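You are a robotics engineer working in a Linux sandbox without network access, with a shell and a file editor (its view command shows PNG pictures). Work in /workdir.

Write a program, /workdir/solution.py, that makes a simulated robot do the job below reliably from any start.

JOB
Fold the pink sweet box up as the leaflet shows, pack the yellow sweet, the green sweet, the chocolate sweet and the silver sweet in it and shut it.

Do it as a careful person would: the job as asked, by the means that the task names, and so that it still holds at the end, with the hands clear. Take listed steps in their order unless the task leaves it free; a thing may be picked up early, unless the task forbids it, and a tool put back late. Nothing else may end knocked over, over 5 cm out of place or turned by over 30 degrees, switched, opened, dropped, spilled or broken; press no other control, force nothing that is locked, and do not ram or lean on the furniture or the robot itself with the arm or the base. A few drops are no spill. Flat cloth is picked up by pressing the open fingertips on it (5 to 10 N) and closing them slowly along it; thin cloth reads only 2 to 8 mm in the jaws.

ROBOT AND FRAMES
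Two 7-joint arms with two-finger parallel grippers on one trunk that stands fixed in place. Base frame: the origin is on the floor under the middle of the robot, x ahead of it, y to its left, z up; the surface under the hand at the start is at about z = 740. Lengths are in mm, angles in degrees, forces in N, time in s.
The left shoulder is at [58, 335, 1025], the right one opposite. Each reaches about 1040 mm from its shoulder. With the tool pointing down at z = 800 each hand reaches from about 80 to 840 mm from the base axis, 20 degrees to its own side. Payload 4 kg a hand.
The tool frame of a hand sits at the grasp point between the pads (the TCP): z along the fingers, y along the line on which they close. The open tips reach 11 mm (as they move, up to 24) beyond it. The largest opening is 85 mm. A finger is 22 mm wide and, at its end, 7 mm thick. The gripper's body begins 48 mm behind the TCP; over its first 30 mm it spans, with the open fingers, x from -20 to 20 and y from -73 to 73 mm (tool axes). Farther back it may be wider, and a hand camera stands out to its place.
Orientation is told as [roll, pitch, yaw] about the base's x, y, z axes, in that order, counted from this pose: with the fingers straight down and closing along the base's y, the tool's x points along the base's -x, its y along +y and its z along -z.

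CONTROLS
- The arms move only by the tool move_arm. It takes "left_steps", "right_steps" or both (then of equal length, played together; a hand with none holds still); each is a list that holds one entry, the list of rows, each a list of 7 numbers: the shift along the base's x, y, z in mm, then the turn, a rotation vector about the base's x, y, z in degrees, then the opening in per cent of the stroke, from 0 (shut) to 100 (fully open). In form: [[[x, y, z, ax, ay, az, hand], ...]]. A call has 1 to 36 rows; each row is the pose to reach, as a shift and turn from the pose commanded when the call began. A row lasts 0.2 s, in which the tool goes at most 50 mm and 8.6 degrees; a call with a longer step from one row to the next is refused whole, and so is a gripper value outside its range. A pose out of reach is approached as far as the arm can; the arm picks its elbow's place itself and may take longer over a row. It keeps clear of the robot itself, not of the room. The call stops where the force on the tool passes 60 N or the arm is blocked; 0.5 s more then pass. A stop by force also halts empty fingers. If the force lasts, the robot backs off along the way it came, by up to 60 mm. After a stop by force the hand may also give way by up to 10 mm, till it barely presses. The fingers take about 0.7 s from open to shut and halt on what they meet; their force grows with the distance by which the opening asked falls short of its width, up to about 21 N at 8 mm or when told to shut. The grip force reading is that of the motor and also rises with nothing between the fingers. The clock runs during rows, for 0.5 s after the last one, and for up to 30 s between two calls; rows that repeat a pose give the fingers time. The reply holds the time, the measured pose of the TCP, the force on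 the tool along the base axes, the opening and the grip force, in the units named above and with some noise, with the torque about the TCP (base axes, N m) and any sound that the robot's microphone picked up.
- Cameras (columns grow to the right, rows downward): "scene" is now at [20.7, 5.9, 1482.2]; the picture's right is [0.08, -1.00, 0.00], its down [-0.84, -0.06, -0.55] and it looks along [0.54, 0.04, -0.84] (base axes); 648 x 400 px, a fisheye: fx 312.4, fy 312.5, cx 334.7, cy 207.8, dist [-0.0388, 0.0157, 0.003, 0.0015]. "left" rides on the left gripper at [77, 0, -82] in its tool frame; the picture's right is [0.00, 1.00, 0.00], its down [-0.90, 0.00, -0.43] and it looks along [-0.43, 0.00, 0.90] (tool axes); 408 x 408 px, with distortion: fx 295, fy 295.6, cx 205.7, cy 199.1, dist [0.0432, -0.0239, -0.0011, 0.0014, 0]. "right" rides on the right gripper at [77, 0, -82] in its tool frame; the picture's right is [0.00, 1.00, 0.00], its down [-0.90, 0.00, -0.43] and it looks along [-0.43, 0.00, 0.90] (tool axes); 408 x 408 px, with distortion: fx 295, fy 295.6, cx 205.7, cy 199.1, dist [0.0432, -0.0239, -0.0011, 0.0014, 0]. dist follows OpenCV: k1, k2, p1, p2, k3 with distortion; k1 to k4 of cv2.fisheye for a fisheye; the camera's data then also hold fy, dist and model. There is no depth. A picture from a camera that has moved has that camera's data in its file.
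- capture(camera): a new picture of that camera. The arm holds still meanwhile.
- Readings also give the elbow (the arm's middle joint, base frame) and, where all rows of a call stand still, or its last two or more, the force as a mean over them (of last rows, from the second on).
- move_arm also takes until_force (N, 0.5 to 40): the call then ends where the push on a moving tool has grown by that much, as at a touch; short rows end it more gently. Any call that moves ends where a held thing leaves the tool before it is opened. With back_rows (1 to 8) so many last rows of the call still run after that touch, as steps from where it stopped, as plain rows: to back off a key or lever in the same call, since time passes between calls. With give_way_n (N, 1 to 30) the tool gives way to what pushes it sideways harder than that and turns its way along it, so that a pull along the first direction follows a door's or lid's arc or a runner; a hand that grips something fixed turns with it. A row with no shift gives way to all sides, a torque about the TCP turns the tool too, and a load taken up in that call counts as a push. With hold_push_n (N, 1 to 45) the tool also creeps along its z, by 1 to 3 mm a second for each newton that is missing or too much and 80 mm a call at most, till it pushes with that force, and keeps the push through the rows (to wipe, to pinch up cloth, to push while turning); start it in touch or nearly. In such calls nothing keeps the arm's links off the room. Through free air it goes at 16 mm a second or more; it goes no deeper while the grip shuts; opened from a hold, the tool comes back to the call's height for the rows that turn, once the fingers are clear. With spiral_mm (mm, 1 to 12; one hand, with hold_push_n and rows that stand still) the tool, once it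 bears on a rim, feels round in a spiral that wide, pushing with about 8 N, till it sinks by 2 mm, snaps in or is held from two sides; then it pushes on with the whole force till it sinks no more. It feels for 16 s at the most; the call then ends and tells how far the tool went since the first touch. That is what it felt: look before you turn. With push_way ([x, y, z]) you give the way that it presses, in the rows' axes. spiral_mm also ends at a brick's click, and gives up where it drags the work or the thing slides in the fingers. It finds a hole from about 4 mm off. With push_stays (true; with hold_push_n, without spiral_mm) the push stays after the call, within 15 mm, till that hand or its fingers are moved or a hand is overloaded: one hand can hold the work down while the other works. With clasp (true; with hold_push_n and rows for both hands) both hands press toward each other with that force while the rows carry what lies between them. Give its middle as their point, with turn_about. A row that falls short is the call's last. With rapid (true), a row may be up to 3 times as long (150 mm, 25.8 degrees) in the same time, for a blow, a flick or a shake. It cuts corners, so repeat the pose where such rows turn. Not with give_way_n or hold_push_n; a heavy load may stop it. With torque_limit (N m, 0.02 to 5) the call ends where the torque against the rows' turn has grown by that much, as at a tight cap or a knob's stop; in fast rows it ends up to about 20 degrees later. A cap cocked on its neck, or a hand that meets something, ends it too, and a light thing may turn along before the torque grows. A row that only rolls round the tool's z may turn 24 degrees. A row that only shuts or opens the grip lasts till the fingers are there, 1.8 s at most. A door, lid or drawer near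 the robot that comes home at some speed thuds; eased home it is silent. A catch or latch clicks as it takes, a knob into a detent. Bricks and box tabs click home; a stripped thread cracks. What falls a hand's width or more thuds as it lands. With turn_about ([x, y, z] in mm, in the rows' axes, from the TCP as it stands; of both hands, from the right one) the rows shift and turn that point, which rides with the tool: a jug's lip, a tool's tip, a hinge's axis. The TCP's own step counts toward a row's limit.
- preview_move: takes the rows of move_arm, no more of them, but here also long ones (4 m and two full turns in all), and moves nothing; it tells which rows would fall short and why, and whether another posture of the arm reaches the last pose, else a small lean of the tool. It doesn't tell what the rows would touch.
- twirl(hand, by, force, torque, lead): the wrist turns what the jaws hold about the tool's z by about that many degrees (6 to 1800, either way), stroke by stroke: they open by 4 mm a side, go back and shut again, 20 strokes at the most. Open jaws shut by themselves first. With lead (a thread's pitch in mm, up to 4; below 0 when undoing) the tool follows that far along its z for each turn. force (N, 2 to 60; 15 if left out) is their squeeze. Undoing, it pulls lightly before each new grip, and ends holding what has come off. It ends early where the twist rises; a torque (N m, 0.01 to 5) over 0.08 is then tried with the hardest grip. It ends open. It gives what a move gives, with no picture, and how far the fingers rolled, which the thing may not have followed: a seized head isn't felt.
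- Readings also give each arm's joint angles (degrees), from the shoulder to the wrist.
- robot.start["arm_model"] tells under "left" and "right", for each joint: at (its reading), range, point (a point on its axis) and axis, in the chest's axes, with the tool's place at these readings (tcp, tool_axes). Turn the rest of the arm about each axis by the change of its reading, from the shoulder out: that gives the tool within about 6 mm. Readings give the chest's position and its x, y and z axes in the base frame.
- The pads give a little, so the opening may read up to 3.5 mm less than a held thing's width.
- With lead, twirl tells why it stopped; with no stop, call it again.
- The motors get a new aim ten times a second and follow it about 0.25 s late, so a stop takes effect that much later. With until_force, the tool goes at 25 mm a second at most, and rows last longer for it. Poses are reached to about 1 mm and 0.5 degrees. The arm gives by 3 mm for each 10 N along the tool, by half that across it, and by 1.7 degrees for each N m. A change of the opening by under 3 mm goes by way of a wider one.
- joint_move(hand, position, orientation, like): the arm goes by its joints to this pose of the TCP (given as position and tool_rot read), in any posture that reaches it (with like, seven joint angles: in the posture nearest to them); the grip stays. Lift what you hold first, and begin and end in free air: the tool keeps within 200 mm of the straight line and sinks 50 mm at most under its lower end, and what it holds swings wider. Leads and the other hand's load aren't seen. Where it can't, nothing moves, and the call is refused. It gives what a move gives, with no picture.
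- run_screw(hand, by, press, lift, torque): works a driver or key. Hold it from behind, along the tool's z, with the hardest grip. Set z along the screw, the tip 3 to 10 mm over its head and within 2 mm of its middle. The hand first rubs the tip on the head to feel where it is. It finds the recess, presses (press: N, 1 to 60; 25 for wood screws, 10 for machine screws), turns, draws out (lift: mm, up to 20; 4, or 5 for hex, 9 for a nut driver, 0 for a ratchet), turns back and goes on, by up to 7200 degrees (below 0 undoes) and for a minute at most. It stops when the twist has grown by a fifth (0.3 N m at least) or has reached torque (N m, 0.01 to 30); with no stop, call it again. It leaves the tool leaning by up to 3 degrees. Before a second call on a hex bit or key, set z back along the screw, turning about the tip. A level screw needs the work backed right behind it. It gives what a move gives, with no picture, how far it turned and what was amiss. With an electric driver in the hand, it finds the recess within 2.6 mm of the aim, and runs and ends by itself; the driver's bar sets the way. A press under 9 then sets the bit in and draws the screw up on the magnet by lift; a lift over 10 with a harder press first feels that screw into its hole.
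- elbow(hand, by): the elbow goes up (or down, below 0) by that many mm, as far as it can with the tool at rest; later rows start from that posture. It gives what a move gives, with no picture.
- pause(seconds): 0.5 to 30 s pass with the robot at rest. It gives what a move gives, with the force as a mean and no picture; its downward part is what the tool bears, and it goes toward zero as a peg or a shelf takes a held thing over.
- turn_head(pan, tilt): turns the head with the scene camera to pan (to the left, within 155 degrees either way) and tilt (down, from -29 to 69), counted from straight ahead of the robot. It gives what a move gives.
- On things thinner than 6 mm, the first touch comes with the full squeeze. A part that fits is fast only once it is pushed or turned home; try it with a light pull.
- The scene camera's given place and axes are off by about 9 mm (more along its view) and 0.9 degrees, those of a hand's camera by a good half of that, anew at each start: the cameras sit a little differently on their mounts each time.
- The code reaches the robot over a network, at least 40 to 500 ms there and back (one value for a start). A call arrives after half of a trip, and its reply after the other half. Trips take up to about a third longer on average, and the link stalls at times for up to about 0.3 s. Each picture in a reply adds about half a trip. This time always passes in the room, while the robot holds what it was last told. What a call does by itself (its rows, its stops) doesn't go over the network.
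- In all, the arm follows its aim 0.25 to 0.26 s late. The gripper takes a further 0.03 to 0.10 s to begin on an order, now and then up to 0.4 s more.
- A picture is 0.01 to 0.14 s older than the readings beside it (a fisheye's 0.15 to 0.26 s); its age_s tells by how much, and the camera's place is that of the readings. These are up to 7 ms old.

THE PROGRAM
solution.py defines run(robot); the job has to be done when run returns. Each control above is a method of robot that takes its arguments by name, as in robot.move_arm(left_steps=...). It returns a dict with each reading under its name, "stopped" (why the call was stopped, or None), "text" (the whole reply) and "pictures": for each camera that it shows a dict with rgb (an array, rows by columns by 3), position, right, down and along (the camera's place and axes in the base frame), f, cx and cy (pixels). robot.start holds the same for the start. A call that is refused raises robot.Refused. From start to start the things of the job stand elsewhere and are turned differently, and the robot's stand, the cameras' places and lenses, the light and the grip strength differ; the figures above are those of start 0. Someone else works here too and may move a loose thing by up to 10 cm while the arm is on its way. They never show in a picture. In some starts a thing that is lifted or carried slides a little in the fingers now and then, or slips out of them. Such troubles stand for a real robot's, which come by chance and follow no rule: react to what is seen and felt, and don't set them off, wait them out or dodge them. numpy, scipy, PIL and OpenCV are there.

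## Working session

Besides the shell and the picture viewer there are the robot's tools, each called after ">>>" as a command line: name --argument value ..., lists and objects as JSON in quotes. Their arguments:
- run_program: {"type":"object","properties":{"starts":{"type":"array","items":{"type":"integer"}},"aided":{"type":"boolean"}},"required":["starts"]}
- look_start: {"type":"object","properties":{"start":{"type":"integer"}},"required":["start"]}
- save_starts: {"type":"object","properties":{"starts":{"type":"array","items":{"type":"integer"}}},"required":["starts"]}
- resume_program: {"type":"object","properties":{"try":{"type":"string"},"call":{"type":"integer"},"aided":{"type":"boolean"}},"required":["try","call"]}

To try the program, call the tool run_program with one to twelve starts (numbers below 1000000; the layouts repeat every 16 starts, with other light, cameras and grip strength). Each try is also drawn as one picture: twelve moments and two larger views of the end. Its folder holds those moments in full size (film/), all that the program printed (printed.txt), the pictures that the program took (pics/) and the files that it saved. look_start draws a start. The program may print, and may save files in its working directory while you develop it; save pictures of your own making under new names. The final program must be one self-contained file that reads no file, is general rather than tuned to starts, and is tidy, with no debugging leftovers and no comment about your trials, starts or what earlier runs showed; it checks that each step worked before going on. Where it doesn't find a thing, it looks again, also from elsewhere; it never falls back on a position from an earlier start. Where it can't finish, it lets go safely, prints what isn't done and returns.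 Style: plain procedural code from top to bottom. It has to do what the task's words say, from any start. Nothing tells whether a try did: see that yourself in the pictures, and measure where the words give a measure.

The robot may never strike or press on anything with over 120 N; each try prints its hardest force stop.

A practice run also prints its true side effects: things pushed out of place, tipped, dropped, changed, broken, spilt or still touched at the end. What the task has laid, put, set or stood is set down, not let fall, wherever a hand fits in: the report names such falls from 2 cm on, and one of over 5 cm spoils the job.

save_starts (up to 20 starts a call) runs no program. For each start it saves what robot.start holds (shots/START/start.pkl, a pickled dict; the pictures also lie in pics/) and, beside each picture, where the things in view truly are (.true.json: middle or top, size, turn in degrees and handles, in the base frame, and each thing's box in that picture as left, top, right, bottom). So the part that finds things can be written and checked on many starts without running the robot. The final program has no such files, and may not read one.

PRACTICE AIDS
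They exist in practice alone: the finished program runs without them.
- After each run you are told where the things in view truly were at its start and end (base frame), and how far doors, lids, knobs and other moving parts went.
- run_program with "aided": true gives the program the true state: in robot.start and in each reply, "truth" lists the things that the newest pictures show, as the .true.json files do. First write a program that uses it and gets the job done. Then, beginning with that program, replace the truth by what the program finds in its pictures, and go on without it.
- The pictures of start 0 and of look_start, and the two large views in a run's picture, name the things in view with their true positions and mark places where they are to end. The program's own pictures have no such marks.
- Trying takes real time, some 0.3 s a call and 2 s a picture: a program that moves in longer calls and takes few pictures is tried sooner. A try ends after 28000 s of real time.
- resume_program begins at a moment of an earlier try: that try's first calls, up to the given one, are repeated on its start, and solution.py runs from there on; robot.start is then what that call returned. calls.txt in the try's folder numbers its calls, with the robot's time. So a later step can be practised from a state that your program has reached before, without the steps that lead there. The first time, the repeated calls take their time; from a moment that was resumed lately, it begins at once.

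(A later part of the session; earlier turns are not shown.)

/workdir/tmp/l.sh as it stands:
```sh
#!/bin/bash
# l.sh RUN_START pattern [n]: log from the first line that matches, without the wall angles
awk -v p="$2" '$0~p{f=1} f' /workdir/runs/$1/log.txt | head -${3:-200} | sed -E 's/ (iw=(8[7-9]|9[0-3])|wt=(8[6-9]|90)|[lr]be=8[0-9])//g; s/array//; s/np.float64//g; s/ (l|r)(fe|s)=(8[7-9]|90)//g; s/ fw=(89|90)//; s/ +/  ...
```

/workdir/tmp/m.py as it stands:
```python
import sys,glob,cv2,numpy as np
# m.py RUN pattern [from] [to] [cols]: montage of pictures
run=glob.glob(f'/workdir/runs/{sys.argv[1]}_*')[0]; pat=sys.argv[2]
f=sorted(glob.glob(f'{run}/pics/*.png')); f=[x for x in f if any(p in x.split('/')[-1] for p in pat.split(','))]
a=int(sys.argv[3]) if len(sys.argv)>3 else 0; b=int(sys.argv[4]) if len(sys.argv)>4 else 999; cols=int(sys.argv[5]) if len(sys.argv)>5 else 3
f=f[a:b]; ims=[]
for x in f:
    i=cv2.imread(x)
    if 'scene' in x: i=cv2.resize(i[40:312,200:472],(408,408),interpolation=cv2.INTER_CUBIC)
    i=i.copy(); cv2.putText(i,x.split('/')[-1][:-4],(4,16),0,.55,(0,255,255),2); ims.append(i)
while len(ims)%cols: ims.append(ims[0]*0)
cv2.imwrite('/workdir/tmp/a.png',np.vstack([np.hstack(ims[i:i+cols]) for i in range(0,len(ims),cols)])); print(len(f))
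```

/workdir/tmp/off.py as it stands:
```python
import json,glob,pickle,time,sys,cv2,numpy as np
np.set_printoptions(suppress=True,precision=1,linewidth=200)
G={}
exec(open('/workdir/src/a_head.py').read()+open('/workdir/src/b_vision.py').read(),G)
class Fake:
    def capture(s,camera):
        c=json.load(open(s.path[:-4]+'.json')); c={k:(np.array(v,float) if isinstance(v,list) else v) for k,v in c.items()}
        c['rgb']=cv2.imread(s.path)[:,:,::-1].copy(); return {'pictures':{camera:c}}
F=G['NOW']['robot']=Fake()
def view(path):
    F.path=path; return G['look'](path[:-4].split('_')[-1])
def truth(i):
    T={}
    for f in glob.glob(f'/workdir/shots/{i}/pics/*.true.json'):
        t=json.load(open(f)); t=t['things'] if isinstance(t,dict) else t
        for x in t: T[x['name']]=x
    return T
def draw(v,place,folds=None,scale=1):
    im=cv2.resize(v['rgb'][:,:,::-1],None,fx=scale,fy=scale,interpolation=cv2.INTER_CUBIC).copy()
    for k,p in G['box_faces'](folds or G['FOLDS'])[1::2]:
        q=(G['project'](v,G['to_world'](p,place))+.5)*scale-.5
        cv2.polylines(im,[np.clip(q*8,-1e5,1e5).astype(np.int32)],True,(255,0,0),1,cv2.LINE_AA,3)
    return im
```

>>> run_program --starts '[0,1,2,3]' --aided true

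```text
start 0: the program ran to its end; ended at 554 s after 319 calls; force stops 0; side effects: sweet kaju was dropped, not set down; silver sweet was let fall 4 cm into its place; picture: runs/064_start0/film.png
truly, at the start (base frame, mm): pink sweet box middle [600.0, -114.0, 741.0], turned 172.0 degrees; yellow sweet middle [496.0, 189.0, 753.0], turned 150.0 degrees; pink sweet box inside top [600.0, -116.0, 743.0], turned 172.0 degrees; green sweet middle [431.0, 226.0, 753.0], turned 150.0 degrees; chocolate sweet middle [459.0, 125.0, 753.0], turned 150.0 degrees; silver sweet middle [395.0, 162.0, 752.0], turned 150.0 degrees; sweets tray middle [445.0, 175.0, 746.0], turned 150.0 degrees; pink sweet box right side middle [484.0, -97.0, 741.0], turned to 0.0 degrees (shut 90.0, open 0.0); pink sweet box right back ear middle [470.0, -197.0, 741.0], turned to 0.0 degrees (shut 90.0, open 0.0); pink sweet box right front ear middle [500.0, 5.0, 741.0], turned to -0.0 degrees (shut 90.0, open 0.0); pink sweet box back wall middle [585.0, -215.0, 741.0], turned to -0.0 degrees (shut 90.0, open 0.0); pink sweet box right lid wing middle [465.0, -299.0, 741.0], turned to 0.0 degrees (shut 90.0, open 0.0); pink sweet box front wall middle [615.0, -13.0, 741.0], turned to -0.0 degrees (shut 90.0, open 0.0); pink sweet box wall top middle [620.0, 16.0, 741.0], turned to -0.0 degrees (shut 90.0, open 0.0); pink sweet box lid middle [571.0, -311.0, 741.0], turned to 0.0 degrees (shut 90.0, open 0.0); pink sweet box inner wall middle [624.0, 44.0, 741.0], turned to -0.0 degrees (shut 90.0, open 0.0)
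truly, at the end (base frame, mm): pink sweet box middle [491.0, -152.0, 741.0], turned 179.0 degrees; yellow sweet middle [524.0, -179.0, 752.0], turned 165.0 degrees; pink sweet box inside top [491.0, -154.0, 743.0], turned 179.0 degrees; green sweet middle [459.0, -182.0, 752.0], turned -90.0 degrees; chocolate sweet middle [460.0, -124.0, 752.0], turned 179.0 degrees; silver sweet middle [388.0, 98.0, 756.0], turned -94.0 degrees; pink sweet box lid flap middle [486.0, -404.0, 852.0], turned to 51.6 degrees (shut 90.0, open 0.0); pink sweet box lid middle [487.0, -338.0, 797.0], turned to 4.7 degrees (shut 90.0, open 0.0); pink sweet box left lid wing middle [573.0, -333.0, 816.0], turned to 93.6 degrees (shut 90.0, open 0.0); pink sweet box right lid wing middle [400.0, -330.0, 816.0], turned to 89.2 degrees (shut 90.0, open 0.0); pink sweet box wall top middle [492.0, -79.0, 793.0], turned to 85.8 degrees (shut 90.0, open 0.0); pink sweet box front wall middle [492.0, -75.0, 767.0], turned to 89.4 degrees (shut 90.0, open 0.0); pink sweet box inner wall middle [492.0, -82.0, 768.0], turned to 93.4 degrees (shut 90.0, open 0.0); pink sweet box left side middle [583.0, -154.0, 767.0], turned to 88.9 degrees (shut 90.0, open 0.0); sweets tray middle [445.0, 176.0, 746.0], turned 150.0 degrees; pink sweet box back wall middle [489.0, -252.0, 752.0], turned to 24.2 degrees (shut 90.0, open 0.0)
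truly, parts that move: pink sweet box right side turns from 90 (shut) to 0 (open) degrees: 0 at the start, 0 to 161.3 on the way, 88.9 at the end; pink sweet box right back ear turns from 90 (shut) to 0 (open) degrees: 0 at the start, -78.9 to 154.2 on the way, 81.7 at the end; pink sweet box right front ear turns from 90 (shut) to 0 (open) degrees: -0 at the start, -78.8 to 148.6 on the way, 89.6 at the end; pink sweet box back wall turns from 90 (shut) to 0 (open) degrees: -0 at the start, -0.2 to 69.1 on the way, 24.2 at the end; pink sweet box right lid wing turns from 90 (shut) to 0 (open) degrees: 0 at the start, 0 to 172 on the way, 89.2 at the end; pink sweet box front wall turns from 90 (shut) to 0 (open) degrees: -0 at the start, -0 to 90.5 on the way, 89.4 at the end; pink sweet box wall top turns from 90 (shut) to 0 (open) degrees: -0 at the start, -0 to 134.5 on the way, 85.8 at the end; pink sweet box lid turns from 90 (shut) to 0 (open) degrees: 0 at the start, -0.3 to 9.5 on the way, 4.7 at the end
Stopped, as row 1 steps farther than a row can; nothing moved. Not done: packing the sweets, shutting the lid.

start 1: the program ran to its end; ended at 614 s after 324 calls; force stops 0; side effects: none; picture: runs/064_start1/film.png
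truly, at the start (base frame, mm): pink sweet box middle [585.0, -123.0, 741.0], turned -170.0 degrees; yellow sweet middle [586.0, 249.0, 753.0], turned 132.0 degrees; pink sweet box inside top [586.0, -125.0, 743.0], turned -170.0 degrees; green sweet middle [536.0, 304.0, 753.0], turned 132.0 degrees; chocolate sweet middle [531.0, 199.0, 753.0], turned 132.0 degrees; silver sweet middle [481.0, 254.0, 752.0], turned 132.0 degrees; pink sweet box right side middle [470.0, -143.0, 741.0], turned to 0.0 degrees (shut 90.0, open 0.0); pink sweet box right back ear middle [487.0, -243.0, 741.0], turned to 0.0 degrees (shut 90.0, open 0.0); pink sweet box back wall middle [603.0, -224.0, 741.0], turned to -0.0 degrees (shut 90.0, open 0.0); pink sweet box right front ear middle [453.0, -42.0, 741.0], turned to -0.0 degrees (shut 90.0, open 0.0); pink sweet box front wall middle [568.0, -22.0, 741.0], turned to -0.0 degrees (shut 90.0, open 0.0); pink sweet box right lid wing middle [514.0, -341.0, 741.0], turned to 0.0 degrees (shut 90.0, open 0.0); pink sweet box lid middle [619.0, -319.0, 741.0], turned to 0.0 degrees (shut 90.0, open 0.0); pink sweet box wall top middle [563.0, 6.0, 741.0], turned to -0.0 degrees (shut 90.0, open 0.0); pink sweet box left side middle [701.0, -103.0, 741.0], turned to 0.0 degrees (shut 90.0, open 0.0); pink sweet box left back ear middle [718.0, -204.0, 741.0], turned to 0.0 degrees (shut 90.0, open 0.0)
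truly, at the end (base frame, mm): pink sweet box wall top middle [499.0, -11.0, 793.0], turned to 90.4 degrees (shut 90.0, open 0.0); pink sweet box front wall middle [499.0, -7.0, 767.0], turned to 89.4 degrees (shut 90.0, open 0.0); pink sweet box inner wall middle [499.0, -14.0, 767.0], turned to 88.9 degrees (shut 90.0, open 0.0); pink sweet box lid flap middle [499.0, -19.0, 765.0], turned to 84.8 degrees (shut 90.0, open 0.0); pink sweet box lid middle [500.0, -91.0, 789.0], turned to 94.8 degrees (shut 90.0, open 0.0); pink sweet box left lid wing middle [585.0, -88.0, 770.0], turned to 93.4 degrees (shut 90.0, open 0.0); pink sweet box left side middle [591.0, -83.0, 767.0], turned to 89.7 degrees (shut 90.0, open 0.0); pink sweet box right side middle [408.0, -85.0, 767.0], turned to 89.7 degrees (shut 90.0, open 0.0); pink sweet box back wall middle [500.0, -162.0, 767.0], turned to 87.7 degrees (shut 90.0, open 0.0); sweets tray middle [533.0, 252.0, 746.0], turned 132.0 degrees; sweet box leaflet middle [889.0, -88.0, 873.0], turned -75.0 degrees
truly, parts that move: pink sweet box right side turns from 90 (shut) to 0 (open) degrees: 0 at the start, 0 to 161.3 on the way, 89.7 at the end; pink sweet box right back ear turns from 90 (shut) to 0 (open) degrees: 0 at the start, -78.9 to 154.3 on the way, 89.5 at the end; pink sweet box back wall turns from 90 (shut) to 0 (open) degrees: -0 at the start, -0.2 to 90.5 on the way, 87.7 at the end; pink sweet box right front ear turns from 90 (shut) to 0 (open) degrees: -0 at the start, -78.8 to 146.8 on the way, 89.6 at the end; pink sweet box front wall turns from 90 (shut) to 0 (open) degrees: -0 at the start, -0 to 90.5 on the way, 89.4 at the end; pink sweet box right lid wing turns from 90 (shut) to 0 (open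) degrees: 0 at the start, 0 to 172 on the way, 89.9 at the end; pink sweet box lid turns from 90 (shut) to 0 (open) degrees: 0 at the start, -0.3 to 94.8 on the way, 94.8 at the end; pink sweet box wall top turns from 90 (shut) to 0 (open) degrees: -0 at the start, -0 to 133.1 on the way, 90.4 at the end
The box is folded, packed and shut.

start 2: the program ran to its end; ended at 633 s after 321 calls; force stops 0; side effects: none; picture: runs/064_start2/film.png
truly, at the start (base frame, mm): pink sweet box middle [414.0, -88.0, 741.0], turned 173.0 degrees; yellow sweet middle [387.0, 239.0, 753.0], turned -99.0 degrees; pink sweet box inside top [414.0, -90.0, 743.0], turned 173.0 degrees; green sweet middle [375.0, 166.0, 753.0], turned -99.0 degrees; chocolate sweet middle [460.0, 227.0, 753.0], turned -99.0 degrees; silver sweet middle [448.0, 154.0, 752.0], turned -99.0 degrees; pink sweet box left side middle [531.0, -103.0, 741.0], turned to 0.0 degrees (shut 90.0, open 0.0); pink sweet box left back ear middle [518.0, -204.0, 741.0], turned to 0.0 degrees (shut 90.0, open 0.0); sweets tray middle [417.0, 197.0, 746.0], turned -99.0 degrees; pink sweet box back wall middle [402.0, -190.0, 741.0], turned to -0.0 degrees (shut 90.0, open 0.0); pink sweet box left front ear middle [543.0, -1.0, 741.0], turned to -0.0 degrees (shut 90.0, open 0.0); pink sweet box left lid wing middle [495.0, -302.0, 741.0], turned to 0.0 degrees (shut 90.0, open 0.0); pink sweet box front wall middle [427.0, 13.0, 741.0], turned to -0.0 degrees (shut 90.0, open 0.0); sweet box leaflet middle [805.0, -139.0, 873.0], turned -83.0 degrees; pink sweet box wall top middle [431.0, 42.0, 741.0], turned to -0.0 degrees (shut 90.0, open 0.0); pink sweet box lid middle [390.0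, -286.0, 741.0], turned to 0.0 degrees (shut 90.0, open 0.0)
truly, at the end (base frame, mm): pink sweet box wall top middle [455.0, -67.0, 792.0], turned to 92.8 degrees (shut 90.0, open 0.0); pink sweet box front wall middle [455.0, -63.0, 767.0], turned to 89.5 degrees (shut 90.0, open 0.0); pink sweet box inner wall middle [455.0, -70.0, 767.0], turned to 87.0 degrees (shut 90.0, open 0.0); pink sweet box lid flap middle [455.0, -75.0, 766.0], turned to 84.5 degrees (shut 90.0, open 0.0); pink sweet box lid middle [452.0, -147.0, 790.0], turned to 94.6 degrees (shut 90.0, open 0.0); pink sweet box right lid wing middle [365.0, -142.0, 770.0], turned to 89.5 degrees (shut 90.0, open 0.0); pink sweet box left lid wing middle [538.0, -147.0, 770.0], turned to 93.3 degrees (shut 90.0, open 0.0); pink sweet box right side middle [361.0, -137.0, 767.0], turned to 89.6 degrees (shut 90.0, open 0.0); pink sweet box left side middle [544.0, -143.0, 767.0], turned to 89.6 degrees (shut 90.0, open 0.0); pink sweet box back wall middle [450.0, -218.0, 767.0], turned to 87.7 degrees (shut 90.0, open 0.0); sweets tray middle [417.0, 197.0, 746.0], turned -99.0 degrees; sweet box leaflet middle [805.0, -139.0, 873.0], turned -83.0 degrees
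truly, parts that move: pink sweet box left side turns from 90 (shut) to 0 (open) degrees: 0 at the start, 0 to 161.5 on the way, 89.6 at the end; pink sweet box left back ear turns from 90 (shut) to 0 (open) degrees: 0 at the start, -78.8 to 153.9 on the way, 89.5 at the end; pink sweet box back wall turns from 90 (shut) to 0 (open) degrees: -0 at the start, -0.2 to 90.5 on the way, 87.7 at the end; pink sweet box left front ear turns from 90 (shut) to 0 (open) degrees: -0 at the start, -78.8 to 148 on the way, 89.6 at the end; pink sweet box left lid wing turns from 90 (shut) to 0 (open) degrees: 0 at the start, 0 to 172 on the way, 93.3 at the end; pink sweet box front wall turns from 90 (shut) to 0 (open) degrees: -0 at the start, -0 to 90.5 on the way, 89.5 at the end; pink sweet box wall top turns from 90 (shut) to 0 (open) degrees: -0 at the start, -0 to 136.3 on the way, 92.8 at the end; pink sweet box lid turns from 90 (shut) to 0 (open) degrees: 0 at the start, -0.3 to 94.6 on the way, 94.6 at the end
The box is folded, packed and shut.

start 3: the program ran to its end; ended at 625 s after 339 calls; force stops 0; side effects: none; picture: runs/064_start3/film.png
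truly, at the start (base frame, mm): pink sweet box middle [504.0, -205.0, 741.0], turned 177.0 degrees; yellow sweet middle [373.0, 139.0, 753.0], turned -19.0 degrees; pink sweet box inside top [504.0, -207.0, 743.0], turned 177.0 degrees; green sweet middle [443.0, 115.0, 753.0], turned -19.0 degrees; chocolate sweet middle [397.0, 209.0, 753.0], turned -19.0 degrees; silver sweet middle [467.0, 185.0, 752.0], turned -19.0 degrees; sweets tray middle [420.0, 162.0, 746.0], turned -19.0 degrees; pink sweet box back wall middle [499.0, -307.0, 741.0], turned to -0.0 degrees (shut 90.0, open 0.0); pink sweet box right side middle [387.0, -199.0, 741.0], turned to 0.0 degrees (shut 90.0, open 0.0); pink sweet box front wall middle [510.0, -103.0, 741.0], turned to -0.0 degrees (shut 90.0, open 0.0); pink sweet box left side middle [621.0, -211.0, 741.0], turned to 0.0 degrees (shut 90.0, open 0.0); pink sweet box right back ear middle [382.0, -301.0, 741.0], turned to 0.0 degrees (shut 90.0, open 0.0); pink sweet box wall top middle [511.0, -74.0, 741.0], turned to -0.0 degrees (shut 90.0, open 0.0); pink sweet box left back ear middle [616.0, -313.0, 741.0], turned to 0.0 degrees (shut 90.0, open 0.0); pink sweet box right front ear middle [393.0, -97.0, 741.0], turned to -0.0 degrees (shut 90.0, open 0.0); pink sweet box inner wall middle [512.0, -46.0, 741.0], turned to -0.0 degrees (shut 90.0, open 0.0)
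truly, at the end (base frame, mm): pink sweet box middle [429.0, -162.0, 741.0], turned -179.0 degrees; pink sweet box wall top middle [428.0, -89.0, 793.0], turned to 87.1 degrees (shut 90.0, open 0.0); pink sweet box front wall middle [428.0, -86.0, 767.0], turned to 89.5 degrees (shut 90.0, open 0.0); pink sweet box inner wall middle [428.0, -92.0, 768.0], turned to 93.4 degrees (shut 90.0, open 0.0); pink sweet box lid flap middle [428.0, -97.0, 767.0], turned to 84.0 degrees (shut 90.0, open 0.0); pink sweet box lid middle [429.0, -170.0, 790.0], turned to 94.3 degrees (shut 90.0, open 0.0); pink sweet box right lid wing middle [342.0, -168.0, 771.0], turned to 89.6 degrees (shut 90.0, open 0.0); pink sweet box left lid wing middle [515.0, -166.0, 771.0], turned to 93.3 degrees (shut 90.0, open 0.0); pink sweet box right side middle [337.0, -164.0, 767.0], turned to 89.6 degrees (shut 90.0, open 0.0); pink sweet box left side middle [520.0, -161.0, 767.0], turned to 89.6 degrees (shut 90.0, open 0.0); pink sweet box back wall middle [430.0, -240.0, 767.0], turned to 87.6 degrees (shut 90.0, open 0.0); sweets tray middle [420.0, 162.0, 746.0], turned -19.0 degrees; sweet box leaflet middle [781.0, -184.0, 873.0], turned -103.0 degrees
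truly, parts that move: pink sweet box back wall turns from 90 (shut) to 0 (open) degrees: -0 at the start, -0.2 to 90.5 on the way, 87.6 at the end; pink sweet box right side turns from 90 (shut) to 0 (open) degrees: 0 at the start, 0 to 161.3 on the way, 89.6 at the end; pink sweet box front wall turns from 90 (shut) to 0 (open) degrees: -0 at the start, -0 to 90.5 on the way, 89.5 at the end; pink sweet box left side turns from 90 (shut) to 0 (open) degrees: 0 at the start, 0 to 161.6 on the way, 89.6 at the end; pink sweet box right back ear turns from 90 (shut) to 0 (open) degrees: 0 at the start, -78.9 to 151.3 on the way, 89.6 at the end; pink sweet box wall top turns from 90 (shut) to 0 (open) degrees: -0 at the start, -0 to 137.7 on the way, 87.1 at the end; pink sweet box left back ear turns from 90 (shut) to 0 (open) degrees: 0 at the start, -78.8 to 153.8 on the way, 89.5 at the end; pink sweet box right front ear turns from 90 (shut) to 0 (open) degrees: -0 at the start, -78.9 to 145.2 on the way, 89.6 at the end
The box is folded, packed and shut.
```

```bash
cd /workdir; tmp/l.sh 064_start0 "== raise" 70 200; tail -22 runs/064_start0/calls.txt
```

```text
 406 == raise_back_wall call 211 j7 {'left': 133.1, 'right': 136.6} bw=24 llw=94 lf=52
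 410 match 214 left yellow 400 0.76 yaw 0 err [0.9 0.2]
 410 match 214 scene yellow 400 0.83 yaw 0 err [0.9 -2.8]
 412 match 216 left yellow 130 0.84 yaw 0 err [-0.1 -0.8]
 416 match 219 left yellow 60 0.86 yaw 0 err [-0.1 -0.8]
 421 picked yellow True (75.0, 42) w 41.6 f 12.3 l tip [0.9 338.3 69.2] F [-0. 0.3 -0.1] (([497., 190., 817.]), 151.0, 0)
 424 locate 225 ('left',) moved 0.4 err [1.2 2.7 0.2] mis [0.03, 0.02]
 431 match 231 left yellow 130 0.84 yaw 0 err [0.2 0.7]
 431 packed yellow [33.2 -29.3 12. ] (165.0, 0)
 434 match 234 left green 400 0.75 yaw 150 err [1.3 0.2]
 434 match 234 scene green 400 0.81 yaw 153 err [1.3 -6. ]
 437 match 236 left green 130 0.80 yaw 153 err [0.3 0. ]
 444 match 239 left green 60 0.85 yaw 153 err [2.3 -1. ]
 449 picked green True (-27.0, 34) w 33.9 f 15.0 l tip [-62.7 373. 69.4] F [0.8 -0.2 -0.7] (([431., 226., 816.]), 153.0, 1)
 453 locate 245 ('left',) moved 1.0 err [0.8 2.5 0.4] mis [0.04, 0.01]
 460 match 251 left green 130 0.82 yaw 90 err [1.8 -0.5]
 460 packed green [-32.4 -32.8 12. ] (-90.0, 0)
 463 match 254 left chocolate 400 0.87 yaw 60 err [1. 2.7]
 463 match 254 scene chocolate 400 0.81 yaw 63 err [-2.1 -3.5]
 466 match 256 left chocolate 130 0.90 yaw 60 err [1. 1.7]
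 471 match 259 left chocolate 60 0.79 yaw 60 err [2. 1.7]
 474 ! call 262 move_arm ['stopped in row 3 (left hand): the held thing left the tool; the commanded pose is now the measured one']
 476 picked chocolate False (60.0, 40) w 33.7 f 0.0 l tip [-33.4 276.7 70.5] F [0.1 0.4 -0.6] (([456., 129., 753.]), 150.0, 0)
 480 match 265 left chocolate 130 0.90 yaw 60 err [0.5 1.5]
 485 match 268 left chocolate 60 0.82 yaw 60 err [1.5 0.5]
 490 picked chocolate True (60.0, 40) w 39.9 f 16.5 l tip [-38.8 279.6 68.5] F [0.1 -0.4 -1. ] (([456., 130., 817.]), 150.0, 0)
 492 locate 274 ('left',) moved 3.3 err [1.1 0.4 -0.1] mis [0.04, 0.14]
 500 match 280 left chocolate 130 0.93 yaw 0 err [2.1 0.4]
 500 packed chocolate [-32.6 27. 12. ] (179.0, 0)
 503 match 283 left silver 400 0.93 yaw 6 err [0.4 0.5]
 503 match 283 scene silver 400 0.86 yaw 6 err [0.4 -2.5]
 506 match 285 left silver 130 0.96 yaw 3 err [0.4 0.5]
 512 match 288 left silver 60 0.95 yaw 6 err [0.4 1.5]
 517 picked silver True (115.0, 31) w 30.5 f 2.0 l tip [-103.3 311. 70.1] F [-0.1 0.4 -1.2] (([396., 162., 769.]), 155.0, 26)
 517 ! call 292 move_arm ['stopped in row 3 (left hand): the held thing left the tool; the commanded pose is now the measured one']
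 520 match 295 left silver 130 0.00 yaw 0 err [22.7 28.3]
 523 match 298 left silver 400 0.57 yaw 171 err [432. -194.9]
 523 match 298 scene silver 400 0.63 yaw 60 err [-103.4 278.9]
 526 match 300 left silver 130 0.29 yaw 33 err [-150.4 386.9]
 530 match 303 left silver 400 0.37 yaw 114 err [388.9 -376.5]
 530 match 303 scene silver 400 0.69 yaw 96 err [-106.5 275.8]
 536 match 305 left silver 130 0.19 yaw 36 err [-131.5 381.8]
 538 match 308 left silver 400 0.48 yaw 36 err [-60.3 398.9]
 538 match 308 scene silver 400 0.56 yaw 78 err [-100.3 282. ]
 540 match 310 left silver 130 0.36 yaw 36 err [-144.3 388. ]
 545 match 313 left silver 400 0.62 yaw 156 err [459.7 -87.2]
 545 match 313 scene silver 400 0.59 yaw 45 err [-106.5 272.8]
 545 ! call 314 move_arm ['left hand out of reach, approached as far as the arm can: row 1 (row 1: joint 4, 6 at its end (1 is at the shoulder); short by 20.0 mm and 0.0 degrees)']
 548 match 315 left silver 130 0.62 yaw 156 err [458.7 -85.2]
 548 ! call 316 move_arm ['left hand out of reach, approached as far as the arm can: row 1 (row 1: joint 4, 6 at its end (1 is at the shoulder); short by 44.0 mm and 0.0 degrees)']
 554 FAILED ^^^^^^^^^^^^^^^^^^^^^^^^^^^^
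 File "solution.py", line 468, in go
 return move(step, hold, **{hand: path}, **options)
 File "solution.py", line 1103, in g
 r=f(*a,**k); after(r,*a,**k); return r
 File "solution.py", line 447, in move
 READ.update(NOW['robot'].move_arm(**steps, **options))
 ~~~~~~~~~~~~~~~~~~~~~^^^^^^^^^^^^^^^^^^^^
 File "solution.py", line 1093, in call
 r=getattr(s.r,name)(**k); s.n+=1; _take(r)
 return self._answer()
 ~~~~~~~~~~~~^^
Refused: row 1 steps farther than a row can; nothing moved

 554 END bw=24 llw=94 l=5 lf=52 rlw=89 [1.1 0.4 -0.1]
297 522.8 s capture
298 522.9 s capture
299 526.1 s move_arm
300 526.2 s capture
301 530.3 s move_arm
302 530.4 s capture
303 530.5 s capture
304 535.7 s move_arm
305 535.7 s capture
306 537.8 s move_arm
307 537.9 s capture
308 538.0 s capture
309 540.5 s move_arm
310 540.5 s capture
311 545.0 s move_arm
312 545.0 s capture
313 545.2 s capture
314 548.0 s move_arm
315 548.1 s capture
316 550.4 s move_arm
317 554.1 s move_arm
318 554.3 s capture
```

```bash
cd /workdir && tmp/l.sh 064_start1 "survey" 200 170 | cut -c1-150
```

```text
 45 survey [585. -122.1 9.8] err [-0. 0.9 -0.2] home [500. -95. 0.] {'left': [-0.7, 1.9, 10.1, -0.1, -0.1, 0.2], 'right': [0.1, 0.5, 6.8, 0.5, 0.0, -0
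 51 locate 20 ('left', 'right') moved 1.7 err [0.4 1.6 0.1] mis [0.02, 0.01, 0.01]
 64 locate 28 ('left', 'right') moved 3.8 err [0.2 2. 0.6] mis [0.01, 0.01, 0.01]
 64 == slide_blank call 28 j7 {'left': 154.6, 'right': 155.2} 
 69 locate 31 ('left',) moved 2.1 err [0.2 0.9 0.2] mis [0.01, 0.01]
 75 press True l tip [0.2 39.4 7.7] F [-0.4 1. 35.6]
 75 locate 37 ('left', 'right') moved 0.9 err [0.6 0.8 0.4] mis [0.02, 0.0, 0.01]
 85 edge (91.5, -30) off -2.2 r tip [152.1 -29.7 0.3] F [11.1 -1.3 4. ]
 101 inspect far side 89 [0.007, 0.058, 0.215, 0.297] err [0.9 1. -0.3] lbe=-39 lfe=-39 ls=85
 115 locate 55 ('right',) moved 0.9 err [0.6 0.7 -0.4] mis [0.01, 0.02]
 122 press True r tip [-0.1 -30.5 7.7] F [-0.5 -2.9 35.1]
 122 locate 61 ('left', 'right') moved 1.9 err [-1.1 1.2 -0.4] mis [0.03, 0.01, 0.0]
 129 edge (-91.5, 40) off -2.1 l tip [-152.2 41.3 -0.1] F [-10.6 0.7 2. ]
 144 inspect near side 89 [0.037, 0.268, 0.356, 0.344] err [-1.1 0.4 0.5] lfe=-39 ls=85 rbe=-39 rfe=-39 rs=86
 150 == fold_sides call 70 j7 {'left': 139.9, 'right': 100.0} lfe=-39 ls=85 rbe=-39 rfe=-39 rs=86
 150 locate 72 ('left',) moved 1.7 err [-0.4 1.5 0.3] mis [0.02, 0.01]
 160 inspect near front ear 81 [0.013, 0.05] err [-0.7 1.3 0.3] ls=85 rbe=-39 rfe=77 rs=82
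 172 inspect far front ear 81 [0.009, 0.045] err [0.5 1.2 0.2] lfe=78 ls=82 rbe=-39 rfe=77 rs=83
 182 edge (0, 127.6) off -1.0 l tip [0.2 193.3 0.1] F [-0.6 12.1 2.7]
 197 inspect top 79 [0.038, 0.095, 0.383, 0.477] err [0.5 -0.1 0.1] iw=3 lfe=78 ls=83 rbe=-38 rfe=77 rs=83 wt=71
 204 edge (0, 76.5) off -0.5 l tip [1.5 139.8 0.1] F [-0.1 9.3 2.8]
 210 inspect front 22 [0.028, 0.303] err [0.9 0.2 0.2] fw=24 iw=3 lfe=78 ls=82 rbe=-38 rfe=77 rs=82 wt=71
 231 ! call 109 move_arm ['heard: click, click']
 236 inspect front 90 [0.025, 0.056, 0.136, 0.306] err [-1.1 -0. 0.7] iw=96 rbe=-38 wt=83
 246 == fold_front call 118 j7 {'left': 156.1, 'right': 69.5} rbe=-38
 248 locate 121 ('left',) moved 3.4 err [-0.2 2.3 0.3] mis [0.02, 0.01]
 255 press True l tip [1.3 -0.2 6.2] F [0.9 0. 34.8]
 255 locate 127 ('left', 'right') moved 0.4 err [-0.1 1.9 0.3] mis [0.02, 0.08, 0.02]
 267 inspect near back ear 81 [0.007, 0.038] err [-0.1 2.1 0.2] lbe=-39
 279 inspect far back ear 81 [0.005, 0.038] err [0. 2.4 0.4]
 286 == fold_back_ears call 141 j7 {'left': 134.8, 'right': 114.5}
 290 locate 144 ('left',) moved 1.0 err [0.2 2. 0.4] mis [0.01, 0.03]
 296 press True l tip [0.1 -150.5 7. ] F [-0.2 1.9 33.5]
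 296 locate 150 ('left', 'right') moved 1.6 err [1. 1.5 0.6] mis [0.01, 0.0, 0.02]
 307 edge (87.5, -225) off -0.1 r tip [139.2 -225.4 0.1] F [11.1 -0.4 2.1]
 322 inspect far wing 93 [0.026, 0.03, 0.136, 0.211] err [0.4 3.1 0.1] llw=94
 332 edge (-87.5, -225) off 2.2 r tip [-141.5 -226.4 0.1] F [-10.8 -2. 1.5]
 347 inspect near wing 93 [0.023, 0.226, 0.295, 0.293] err [-0.7 2.6 -0.6] llw=94 rlw=94
 359 edge (0, -271.4) off 1.8 r tip [0.9 -327.2 -0.1] F [0.3 -11.9 1.9]
 372 inspect flap 51 [0.032, 0.167, 0.273, 0.321] err [0.2 3.3 -0.2] llw=94 lf=53 rlw=94
 379 == crease_lid call 183 j7 {'left': 140.0, 'right': 79.8} llw=94 lf=53 rlw=94
 381 locate 186 ('left',) moved 1.1 err [0.6 2.9 -0.3] mis [0.02, 0.0]
 387 press True l tip [45.9 -13.7 7.1] F [-0.1 1.1 24.9]
 387 locate 192 ('left', 'right') moved 0.7 err [-0.1 2.8 -0.1] mis [0.02, 0.0, 0.03]
 411 inspect back 28 [0.537, 0.481, 0.406, 0.331, 0.242, 0.158, 0.069, 0.064] err [0.7 2.9 0.2] bw=27 llw=94 lf=52
 411 == raise_back_wall call 204 j7 {'left': 125.6, 'right': 133.4} bw=27 llw=94 lf=52
 416 match 207 left yellow 400 0.82 yaw 0 err [0.2 -1.3]
 416 match 207 scene yellow 400 0.81 yaw 0 err [-2.9 -4.4]
 419 match 209 left yellow 130 0.85 yaw 0 err [0.2 -1.3]
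 424 match 212 left yellow 60 0.86 yaw 0 err [0.2 -1.3]
 429 picked yellow True (75.0, 42) w 41.9 f 16.5 l tip [87.1 339.3 68.8] F [-0.4 0.4 0.2] (([586., 249., 816.]), 132.0, 0)
 433 locate 218 ('left',) moved 0.4 err [0.6 3. 0.3] mis [0.03, 0.02]
 441 match 224 left yellow 130 0.84 yaw 0 err [-0.4 1. ]
 441 packed yellow [32.2 -30.2 12. ] (147.0, 0)
 445 match 227 left green 400 0.78 yaw 135 err [-2.2 -0.9]
 445 match 227 scene green 400 0.81 yaw 135 err [-5.2 -7.1]
 449 match 229 left green 130 0.83 yaw 135 err [-0.2 -0.1]
 457 match 232 left green 60 0.81 yaw 135 err [-0.2 -1.1]
 463 picked green True (-45.0, 34) w 34.2 f 20.8 l tip [37. 394.7 69.7] F [0.1 0.1 -1.4] (([534., 304., 817.]), 135.0, 0)
 467 locate 238 ('left',) moved 1.2 err [0.4 2.6 0. ] mis [0.03, 0.0]
 475 match 244 left green 130 0.84 yaw 90 err [1.4 -0.4]
 475 packed green [-33.4 -31.6 12. ] (-90.0, 0)
 479 match 247 left chocolate 400 0.89 yaw 42 err [-3.3 2.5]
 479 match 247 scene chocolate 400 0.75 yaw 45 err [-3.3 -3.6]
 482 match 249 left chocolate 130 0.95 yaw 42 err [-0.3 2.5]
 489 match 252 left chocolate 60 0.86 yaw 42 err [0.7 0.5]
 494 picked chocolate True (42.0, 40) w 40.0 f 21.1 l tip [31.4 292.6 68.8] F [-0.1 -0.4 -0.3] (([530., 199., 816.]), 133.0, 0)
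 497 locate 258 ('left',) moved 2.4 err [0.9 1.7 0.6] mis [0.04, 0.14]
 505 match 264 left chocolate 130 0.93 yaw 0 err [0.9 0.7]
 505 packed chocolate [-31.6 25.6 12. ] (-179.0, 0)
 509 match 267 left silver 400 0.89 yaw 165 err [0.5 -0.2]
 509 match 267 scene silver 400 0.83 yaw 165 err [-2.5 -6.3]
 513 match 269 left silver 130 0.94 yaw 165 err [0.5 -0.2]
 518 match 272 left silver 60 0.83 yaw 165 err [0.5 0.8]
 523 picked silver True (97.0, 31) w 32.1 f 21.7 l tip [-15. 346.8 69.1] F [-0. -0.5 0.3] (([482., 254., 817.]), 129.0, 0)
 526 locate 278 ('left',) moved 2.6 err [0.2 0.8 0. ] mis [0.04, 0.1]
 535 match 284 left silver 130 0.95 yaw 156 err [-0.8 0.8]
 535 packed silver [32.8 25.2 11. ] (123.0, 0)
 537 match 286 left silver 130 0.95 yaw 156 err [-0.8 0.8]
 537 == pack_sweets call 286 j7 {'left': 144.5, 'right': 59.6} bw=27 lf=52
 540 lid (24, 4, (0.05062707324428361)) llw=94 lf=52 rlw=90 [0.4 2.9 0.4]
 548 locate 293 ('left',) moved 0.7 err [0.4 2.6 0.2] mis [0.04, 0.07]
 555 press True l tip [0. 76.7 49.7] F [1. 4.3 14.8]
 555 locate 299 ('left', 'right') moved 0.6 err [0.1 2.3 0.3] mis [0.04, 0.07, 0.24]
 580 . 307 r tip [-0.1 -97. 27.6] F [-0.6 -0.7 0.7] w0.1 bw=90 lbe=90 llw=94 l=62 lf=54 rbe=90 rlw=90 
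 581 . 308 r tip [0.3 -88.1 28. ] F [1.3 -3.2 1. ] w0.1 bw=90 lbe=90 llw=94 l=60 lf=62 rbe=90 rlw=90 
 584 . 309 l tip [-1. 43.3 94.7] F [0.8 4.4 2.4] w40.8 | r tip [0.4 -86.9 27.7] F [-1.1 -4.4 0.5] w0.1 bw=90 lbe=90 l=67 lf=101 rbe=90 
 586 . 310 l tip [-0.9 43.6 94.9] F [-0.3 3.5 2. ] w40.8 bw=90 lbe=90 l=67 lf=101 rbe=90 
 587 . 311 l tip [-0.8 45.4 94.3] F [0.1 3. 0.9] w40.3 bw=90 lbe=90 l=67 lf=97 rbe=90 
 588 . 312 l tip [-0.9 46.1 94.2] F [0.8 2.2 1.1] w40.3 bw=90 lbe=90 l=67 lf=96 rbe=90 
 590 . 313 l tip [-1.5 48.6 79.3] F [0.9 3.2 1. ] w41.0 bw=90 lbe=90 l=74 lf=97 rbe=90 
 592 . 314 l tip [-1.3 49.1 69.9] F [-0.5 4.8 2.1] w41.4 bw=89 lbe=90 l=78 lf=96 rbe=90 
 595 . 315 l tip [0.6 63.3 61.3] F [-0.1 -1.5 2.4] w40.6 bw=87 l=86 lf=92 
 597 . 316 l tip [-1.1 65.7 42.8] F [0.8 -0.1 0.9] w40.0 bw=88 lbe=90 l=95 lf=85 rbe=90 
 600 . 317 r tip [-0.1 -147. 157.2] F [-0.5 0.5 -0.8] w0.1 llw=93 l=95 lf=85 rlw=90 
 602 . 318 l tip [0.1 68.8 62.9] F [-0.2 -0.7 0. ] w40.0 llw=93 l=95 lf=85 rlw=90 
 604 . 319 l tip [-0. 128. 163.] F [-0.3 0.2 0.2] w40.0 bw=88 lbe=90 l=95 lf=85 rbe=90 
 607 lid (88, 90, (0.05607690547035935)) bw=88 llw=93 l=95 lf=85 [0.5 2. 0.1]
 607 == shut_lid call 323 j7 {'left': 123.8, 'right': 87.1} bw=88 llw=93 l=95 lf=85
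 607 END bw=88 llw=93 l=95 lf=85 [0.5 2. 0.1]
```

```bash
cd /workdir
ls runs/064_start0/pics | grep png | tail -32 | tr '\n' ' '; python3 tmp/m.py 064_start0 left -13 -5 4 2>&1 | tail -1; sed -i "s#glob.glob(f'/workdir/runs/{sys.argv\[1\]}_\*')#glob.glob(f'/workdir/runs/{sys.argv[1]}*')#" tmp/m.py; python3 tmp/m.py 064_start0 left -16 -8 4
```

```text
261_left.png 264_left.png 269_scene.png 270_left.png 276_left.png 278_left.png 279_scene.png 281_left.png 284_left.png 290_left.png 293_left.png 299_scene.png 300_left.png 306_left.png 308_left.png 309_scene.png 311_left.png 314_left.png 321_left.png 323_left.png 324_scene.png 326_left.png 328_left.png 329_scene.png 331_left.png 333_left.png 334_scene.png 336_left.png 338_left.png 339_scene.png 341_left.png 345_scene.png IndexError: list index out of range
8
```

View /workdir/tmp/a.png

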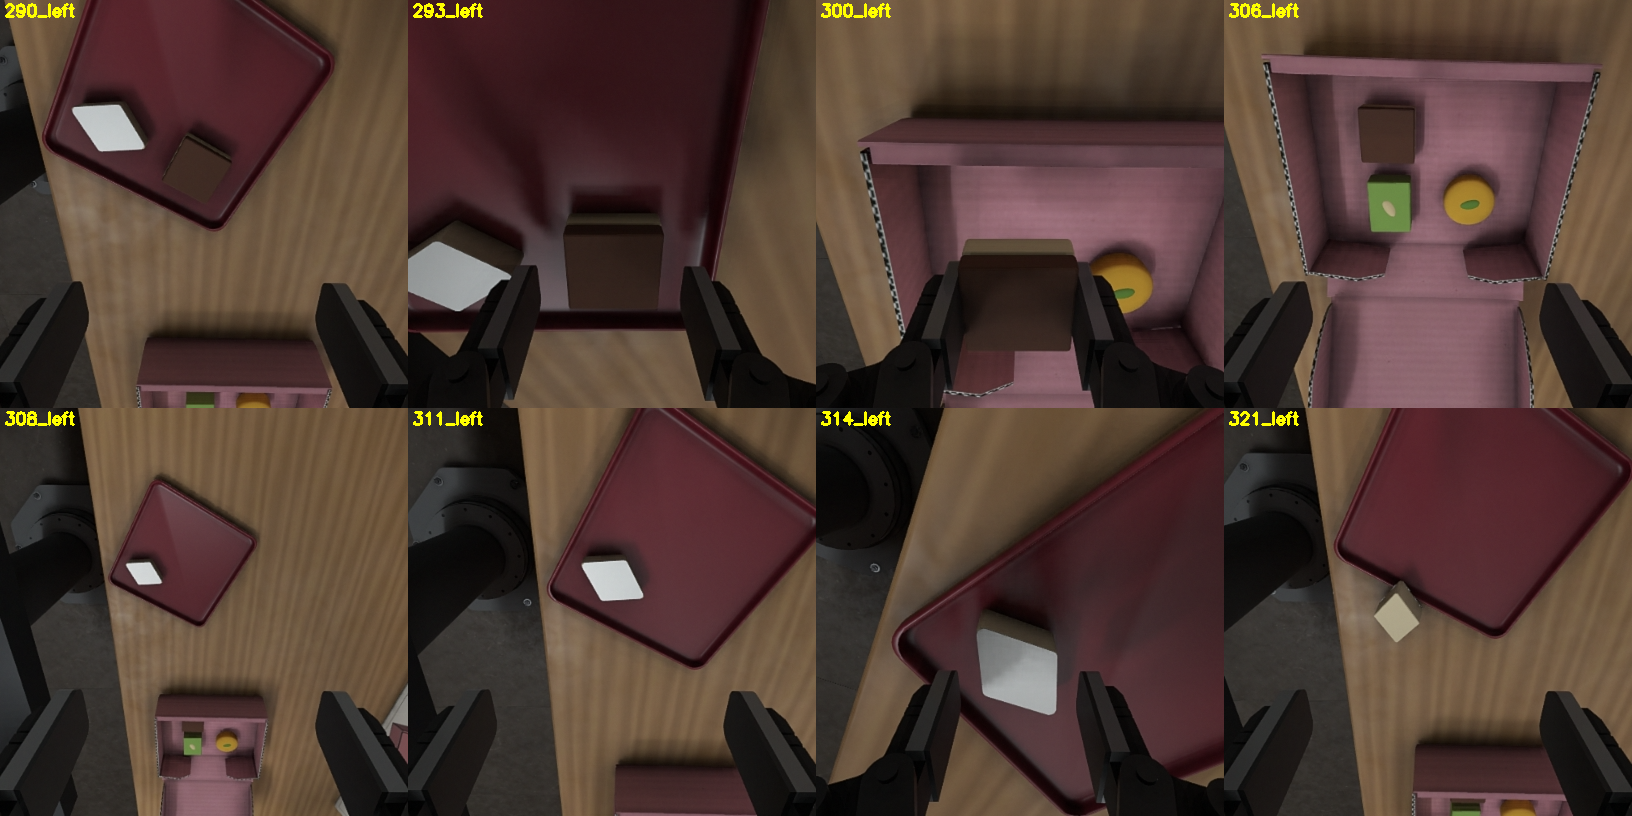

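```bash
cd /workdir && cat > tmp/t5.py <<'E'
from off import *
np.set_printoptions(precision=2)
R='/workdir/runs/064_start0/pics/'
def c(v,x,y,r=3): return np.median(v['colour'][y-r:y+r+1,x-r:x+r+1].reshape(-1,3),axis=0)
view(R+'308_left.png')
v=view(R+'321_left.png'); print('beige top',c(v,173,207),'wood',c(v,230,270),c(v,130,250),c(v,350,240),'tray',c(v,250,120),'side',c(v,168,185,1))
v=view(R+'300_left.png'); print('choc tan side',c(v,205,247,2),'choc',c(v,205,300),'wood',c(v,200,60),'pink',c(v,300,200),'yellow',c(v,315,270))
v=view(R+'293_left.png'); print('choc tan side',c(v,205,220,1),'silver side',c(v,80,248,1),'wood',c(v,200,370),'tray',c(v,200,100))
ims=[]
for n,(x,y) in (('321_left',(173,207)),('300_left',(205,290)),('293_left',(150,260)),('326_left',(200,200)),('341_left',(200,200))):
    im=cv2.imread(R+n+'.png'); h=70 if n<'322' else 200
    ims.append(cv2.resize((255*(im[max(0,y-h):y+h,max(0,x-h):x+h]/255)**0.7).astype(np.uint8),(320,320),interpolation=cv2.INTER_CUBIC))
cv2.imwrite('/workdir/tmp/a.png',np.hstack(ims))
E
cd tmp && python3 t5.py; cd ..; for s in 2 3; do tmp/l.sh 064_start$s "survey" 300 170 | grep -E "!|inspect|lid|picked|packed|press F|FAILED" | cut -c1-110 | grep -vE "inspect (far|near) (side 89|wing 93|front ear 81|back ear 81)" ; done
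```

```text
beige top [-0.17  0.11  0.58] wood [0.   0.   0.07] [-0.03  0.07  0.17] [ 0.    0.01 -0.03] tray [ 0.47  0.4  -0.71] side [-0.08  0.04 -0.44]
choc tan side [-0.04  0.02 -0.04] choc [ 0.11  0.12 -0.86] wood [ 0.01 -0.02 -0.19] pink [0.13 0.36 0.16] yellow [ 0.06 -0.69  0.34]
choc tan side [-0.05 -0.   -0.61] silver side [ 0.01  0.04 -0.83] wood [0.   0.01 0.07] tray [ 0.6   0.42 -1.24]
 68 == slide_blank call 28 j7 {'left': 157.5, 'right': 157.6} 
 205 inspect top 79 [0.033, 0.117, 0.405, 0.489] err [0.2 1.9 -0.6] lbe=-39 lfe=78 ls=83 rbe=-39 rfe=79 rs=83 
 220 inspect front 22 [0.042, 0.267] err [0.6 0.4 -0.7] fw=24 lbe=-39 lfe=78 ls=83 rbe=-39 rfe=79 rs=83 wt=73
 243 ! call 111 move_arm ['heard: click, click']
 248 inspect front 90 [0.053, 0.075, 0.181, 0.336] err [-3.4 2. 0.3] iw=98 rbe=-39 wt=82
 385 inspect flap 51 [0.037, 0.152, 0.248, 0.299] err [-2.2 4.8 0.3] llw=94 lf=52 rlw=93
 392 == crease_lid call 182 j7 {'left': 139.5, 'right': 77.5} llw=94 lf=52 rlw=93
 425 inspect back 28 [0.558, 0.504, 0.43, 0.347, 0.263, 0.18, 0.087, 0.059] err [-1. 3.4 1. ] bw=28 llw=94 lf=
 446 picked yellow True (75.0, 42) w 41.3 f 27.6 l tip [-69.5 378. 69.6] F [-0.6 0.3 -0.3] (([387., 238., 817.
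 458 packed yellow [32.9 -29.6 12. ] (-84.0, 0)
 477 picked green True (81.0, 34) w 33.9 f 28.3 l tip [-79. 304.7 69.2] F [0. -0.2 -0.4] (([375., 165., 816.])
 489 packed green [-32.8 -27.8 12. ] (-91.0, 0)
 507 picked chocolate True (81.0, 40) w 39.9 f 25.5 l tip [2.5 371.7 69.9] F [-0.4 0.1 -0.3] (([461., 229., 81
 519 packed chocolate [-32.7 26.8 12. ] (-92.0, 0)
 539 picked silver True (114.0, 31) w 31.6 f 27.6 l tip [-13.6 299. 71.9] F [0.4 -0.3 -0.6] (([447., 155., 818
 551 packed silver [32.6 27.4 11. ] (-125.0, 0)
 556 lid (24, 4, (0.04143154143154143)) llw=94 lf=52 rlw=90 [0.7 2.8 0.7]
 626 lid (88, 90, (0.056033084657800845)) bw=88 llw=93 l=95 lf=84 rlw=90 wt=93 [0.7 2. 0.4]
 626 == shut_lid call 320 j7 {'left': 131.6, 'right': 83.7} bw=88 llw=93 l=95 lf=84 rlw=90 wt=93
 64 == slide_blank call 28 j7 {'left': 156.2, 'right': 150.1} 
 189 inspect top 79 [0.045, 0.099, 0.392, 0.492] err [1.6 0.2 0.3] lbe=-39 lfe=77 ls=83 rbe=-38 rfe=76 rs=83 w
 204 inspect front 22 [0.03, 0.244] err [1.1 0.9 0.4] fw=22 lbe=-39 lfe=77 ls=83 rbe=-38 rfe=76 rs=82 wt=73
 222 inspect front 50 [0.276, 0.242, 0.116, 0.136] err [-0.9 0.4 0.8] fw=44 iw=53 lbe=-39 ls=85 rbe=-38 rfe=82
 231 ! call 112 move_arm ['stopped in row 21 (left hand): the held thing left the tool; the commanded pose is 
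 242 ! call 117 move_arm ['heard: click, click']
 247 inspect front 90 [0.036, 0.063, 0.139, 0.299] err [-1.5 0.5 0.9] iw=98 lbe=-39 rbe=-38 wt=81
 350 inspect near wing 0 [0.201, 0.06, 0.012, 0.012] err [-0.4 1. -0.4] llw=94 rbe=79 rlw=4 wt=84
 394 inspect flap 51 [0.036, 0.15, 0.243, 0.291] err [1.6 0.5 0.5] llw=94 lf=52 rbe=79 rlw=91 wt=84
 400 == crease_lid call 199 j7 {'left': 139.7, 'right': 66.7} llw=94 lf=52 rbe=79 rlw=91 wt=84
 433 inspect back 28 [0.564, 0.514, 0.453, 0.382, 0.298, 0.207, 0.109, 0.036] err [1.7 0. 0.2] bw=26 iw=96 llw
 451 picked yellow True (75.0, 42) w 41.7 f 17.8 l tip [-46.4 308.6 70.3] F [0.5 -0.4 0.5] (([376., 139., 818.
 462 packed yellow [35.2 -28.7 12. ] (-5.0, 0)
 482 picked green True (-18.0, 34) w 34.0 f 23.3 l tip [22.9 287.4 70. ] F [-0.7 -0.1 -1. ] (([443., 116., 818
 493 packed green [-32. -30.4 12. ] (91.0, 0)
 509 picked chocolate True (72.0, 40) w 40.2 f 26.5 l tip [-23.1 382.3 66.8] F [0.4 0.1 -0.1] (([397., 207., 8
 520 packed chocolate [-33. 24.6 12. ] (1.0, 0)
 539 picked silver True (130.0, 31) w 31.6 f 29.5 l tip [45.5 355.5 69.7] F [-0. -0.2 -0.1] (([465., 185., 811
 549 packed silver [31.3 26.5 11. ] (-56.0, 0)
 554 lid (30, -4, (0.050107307846204215)) iw=96 llw=94 l=2 lf=52 rlw=90 wt=83 [1.4 0.8 0.2]
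 618 lid (88, 90, (0.06290037698046556)) bw=88 llw=93 l=94 lf=84 rlw=90 [1.2 1.5 0.8]
 618 == shut_lid call 338 j7 {'left': 135.4, 'right': 78.6} bw=88 llw=93 l=94 lf=84 rlw=90
```

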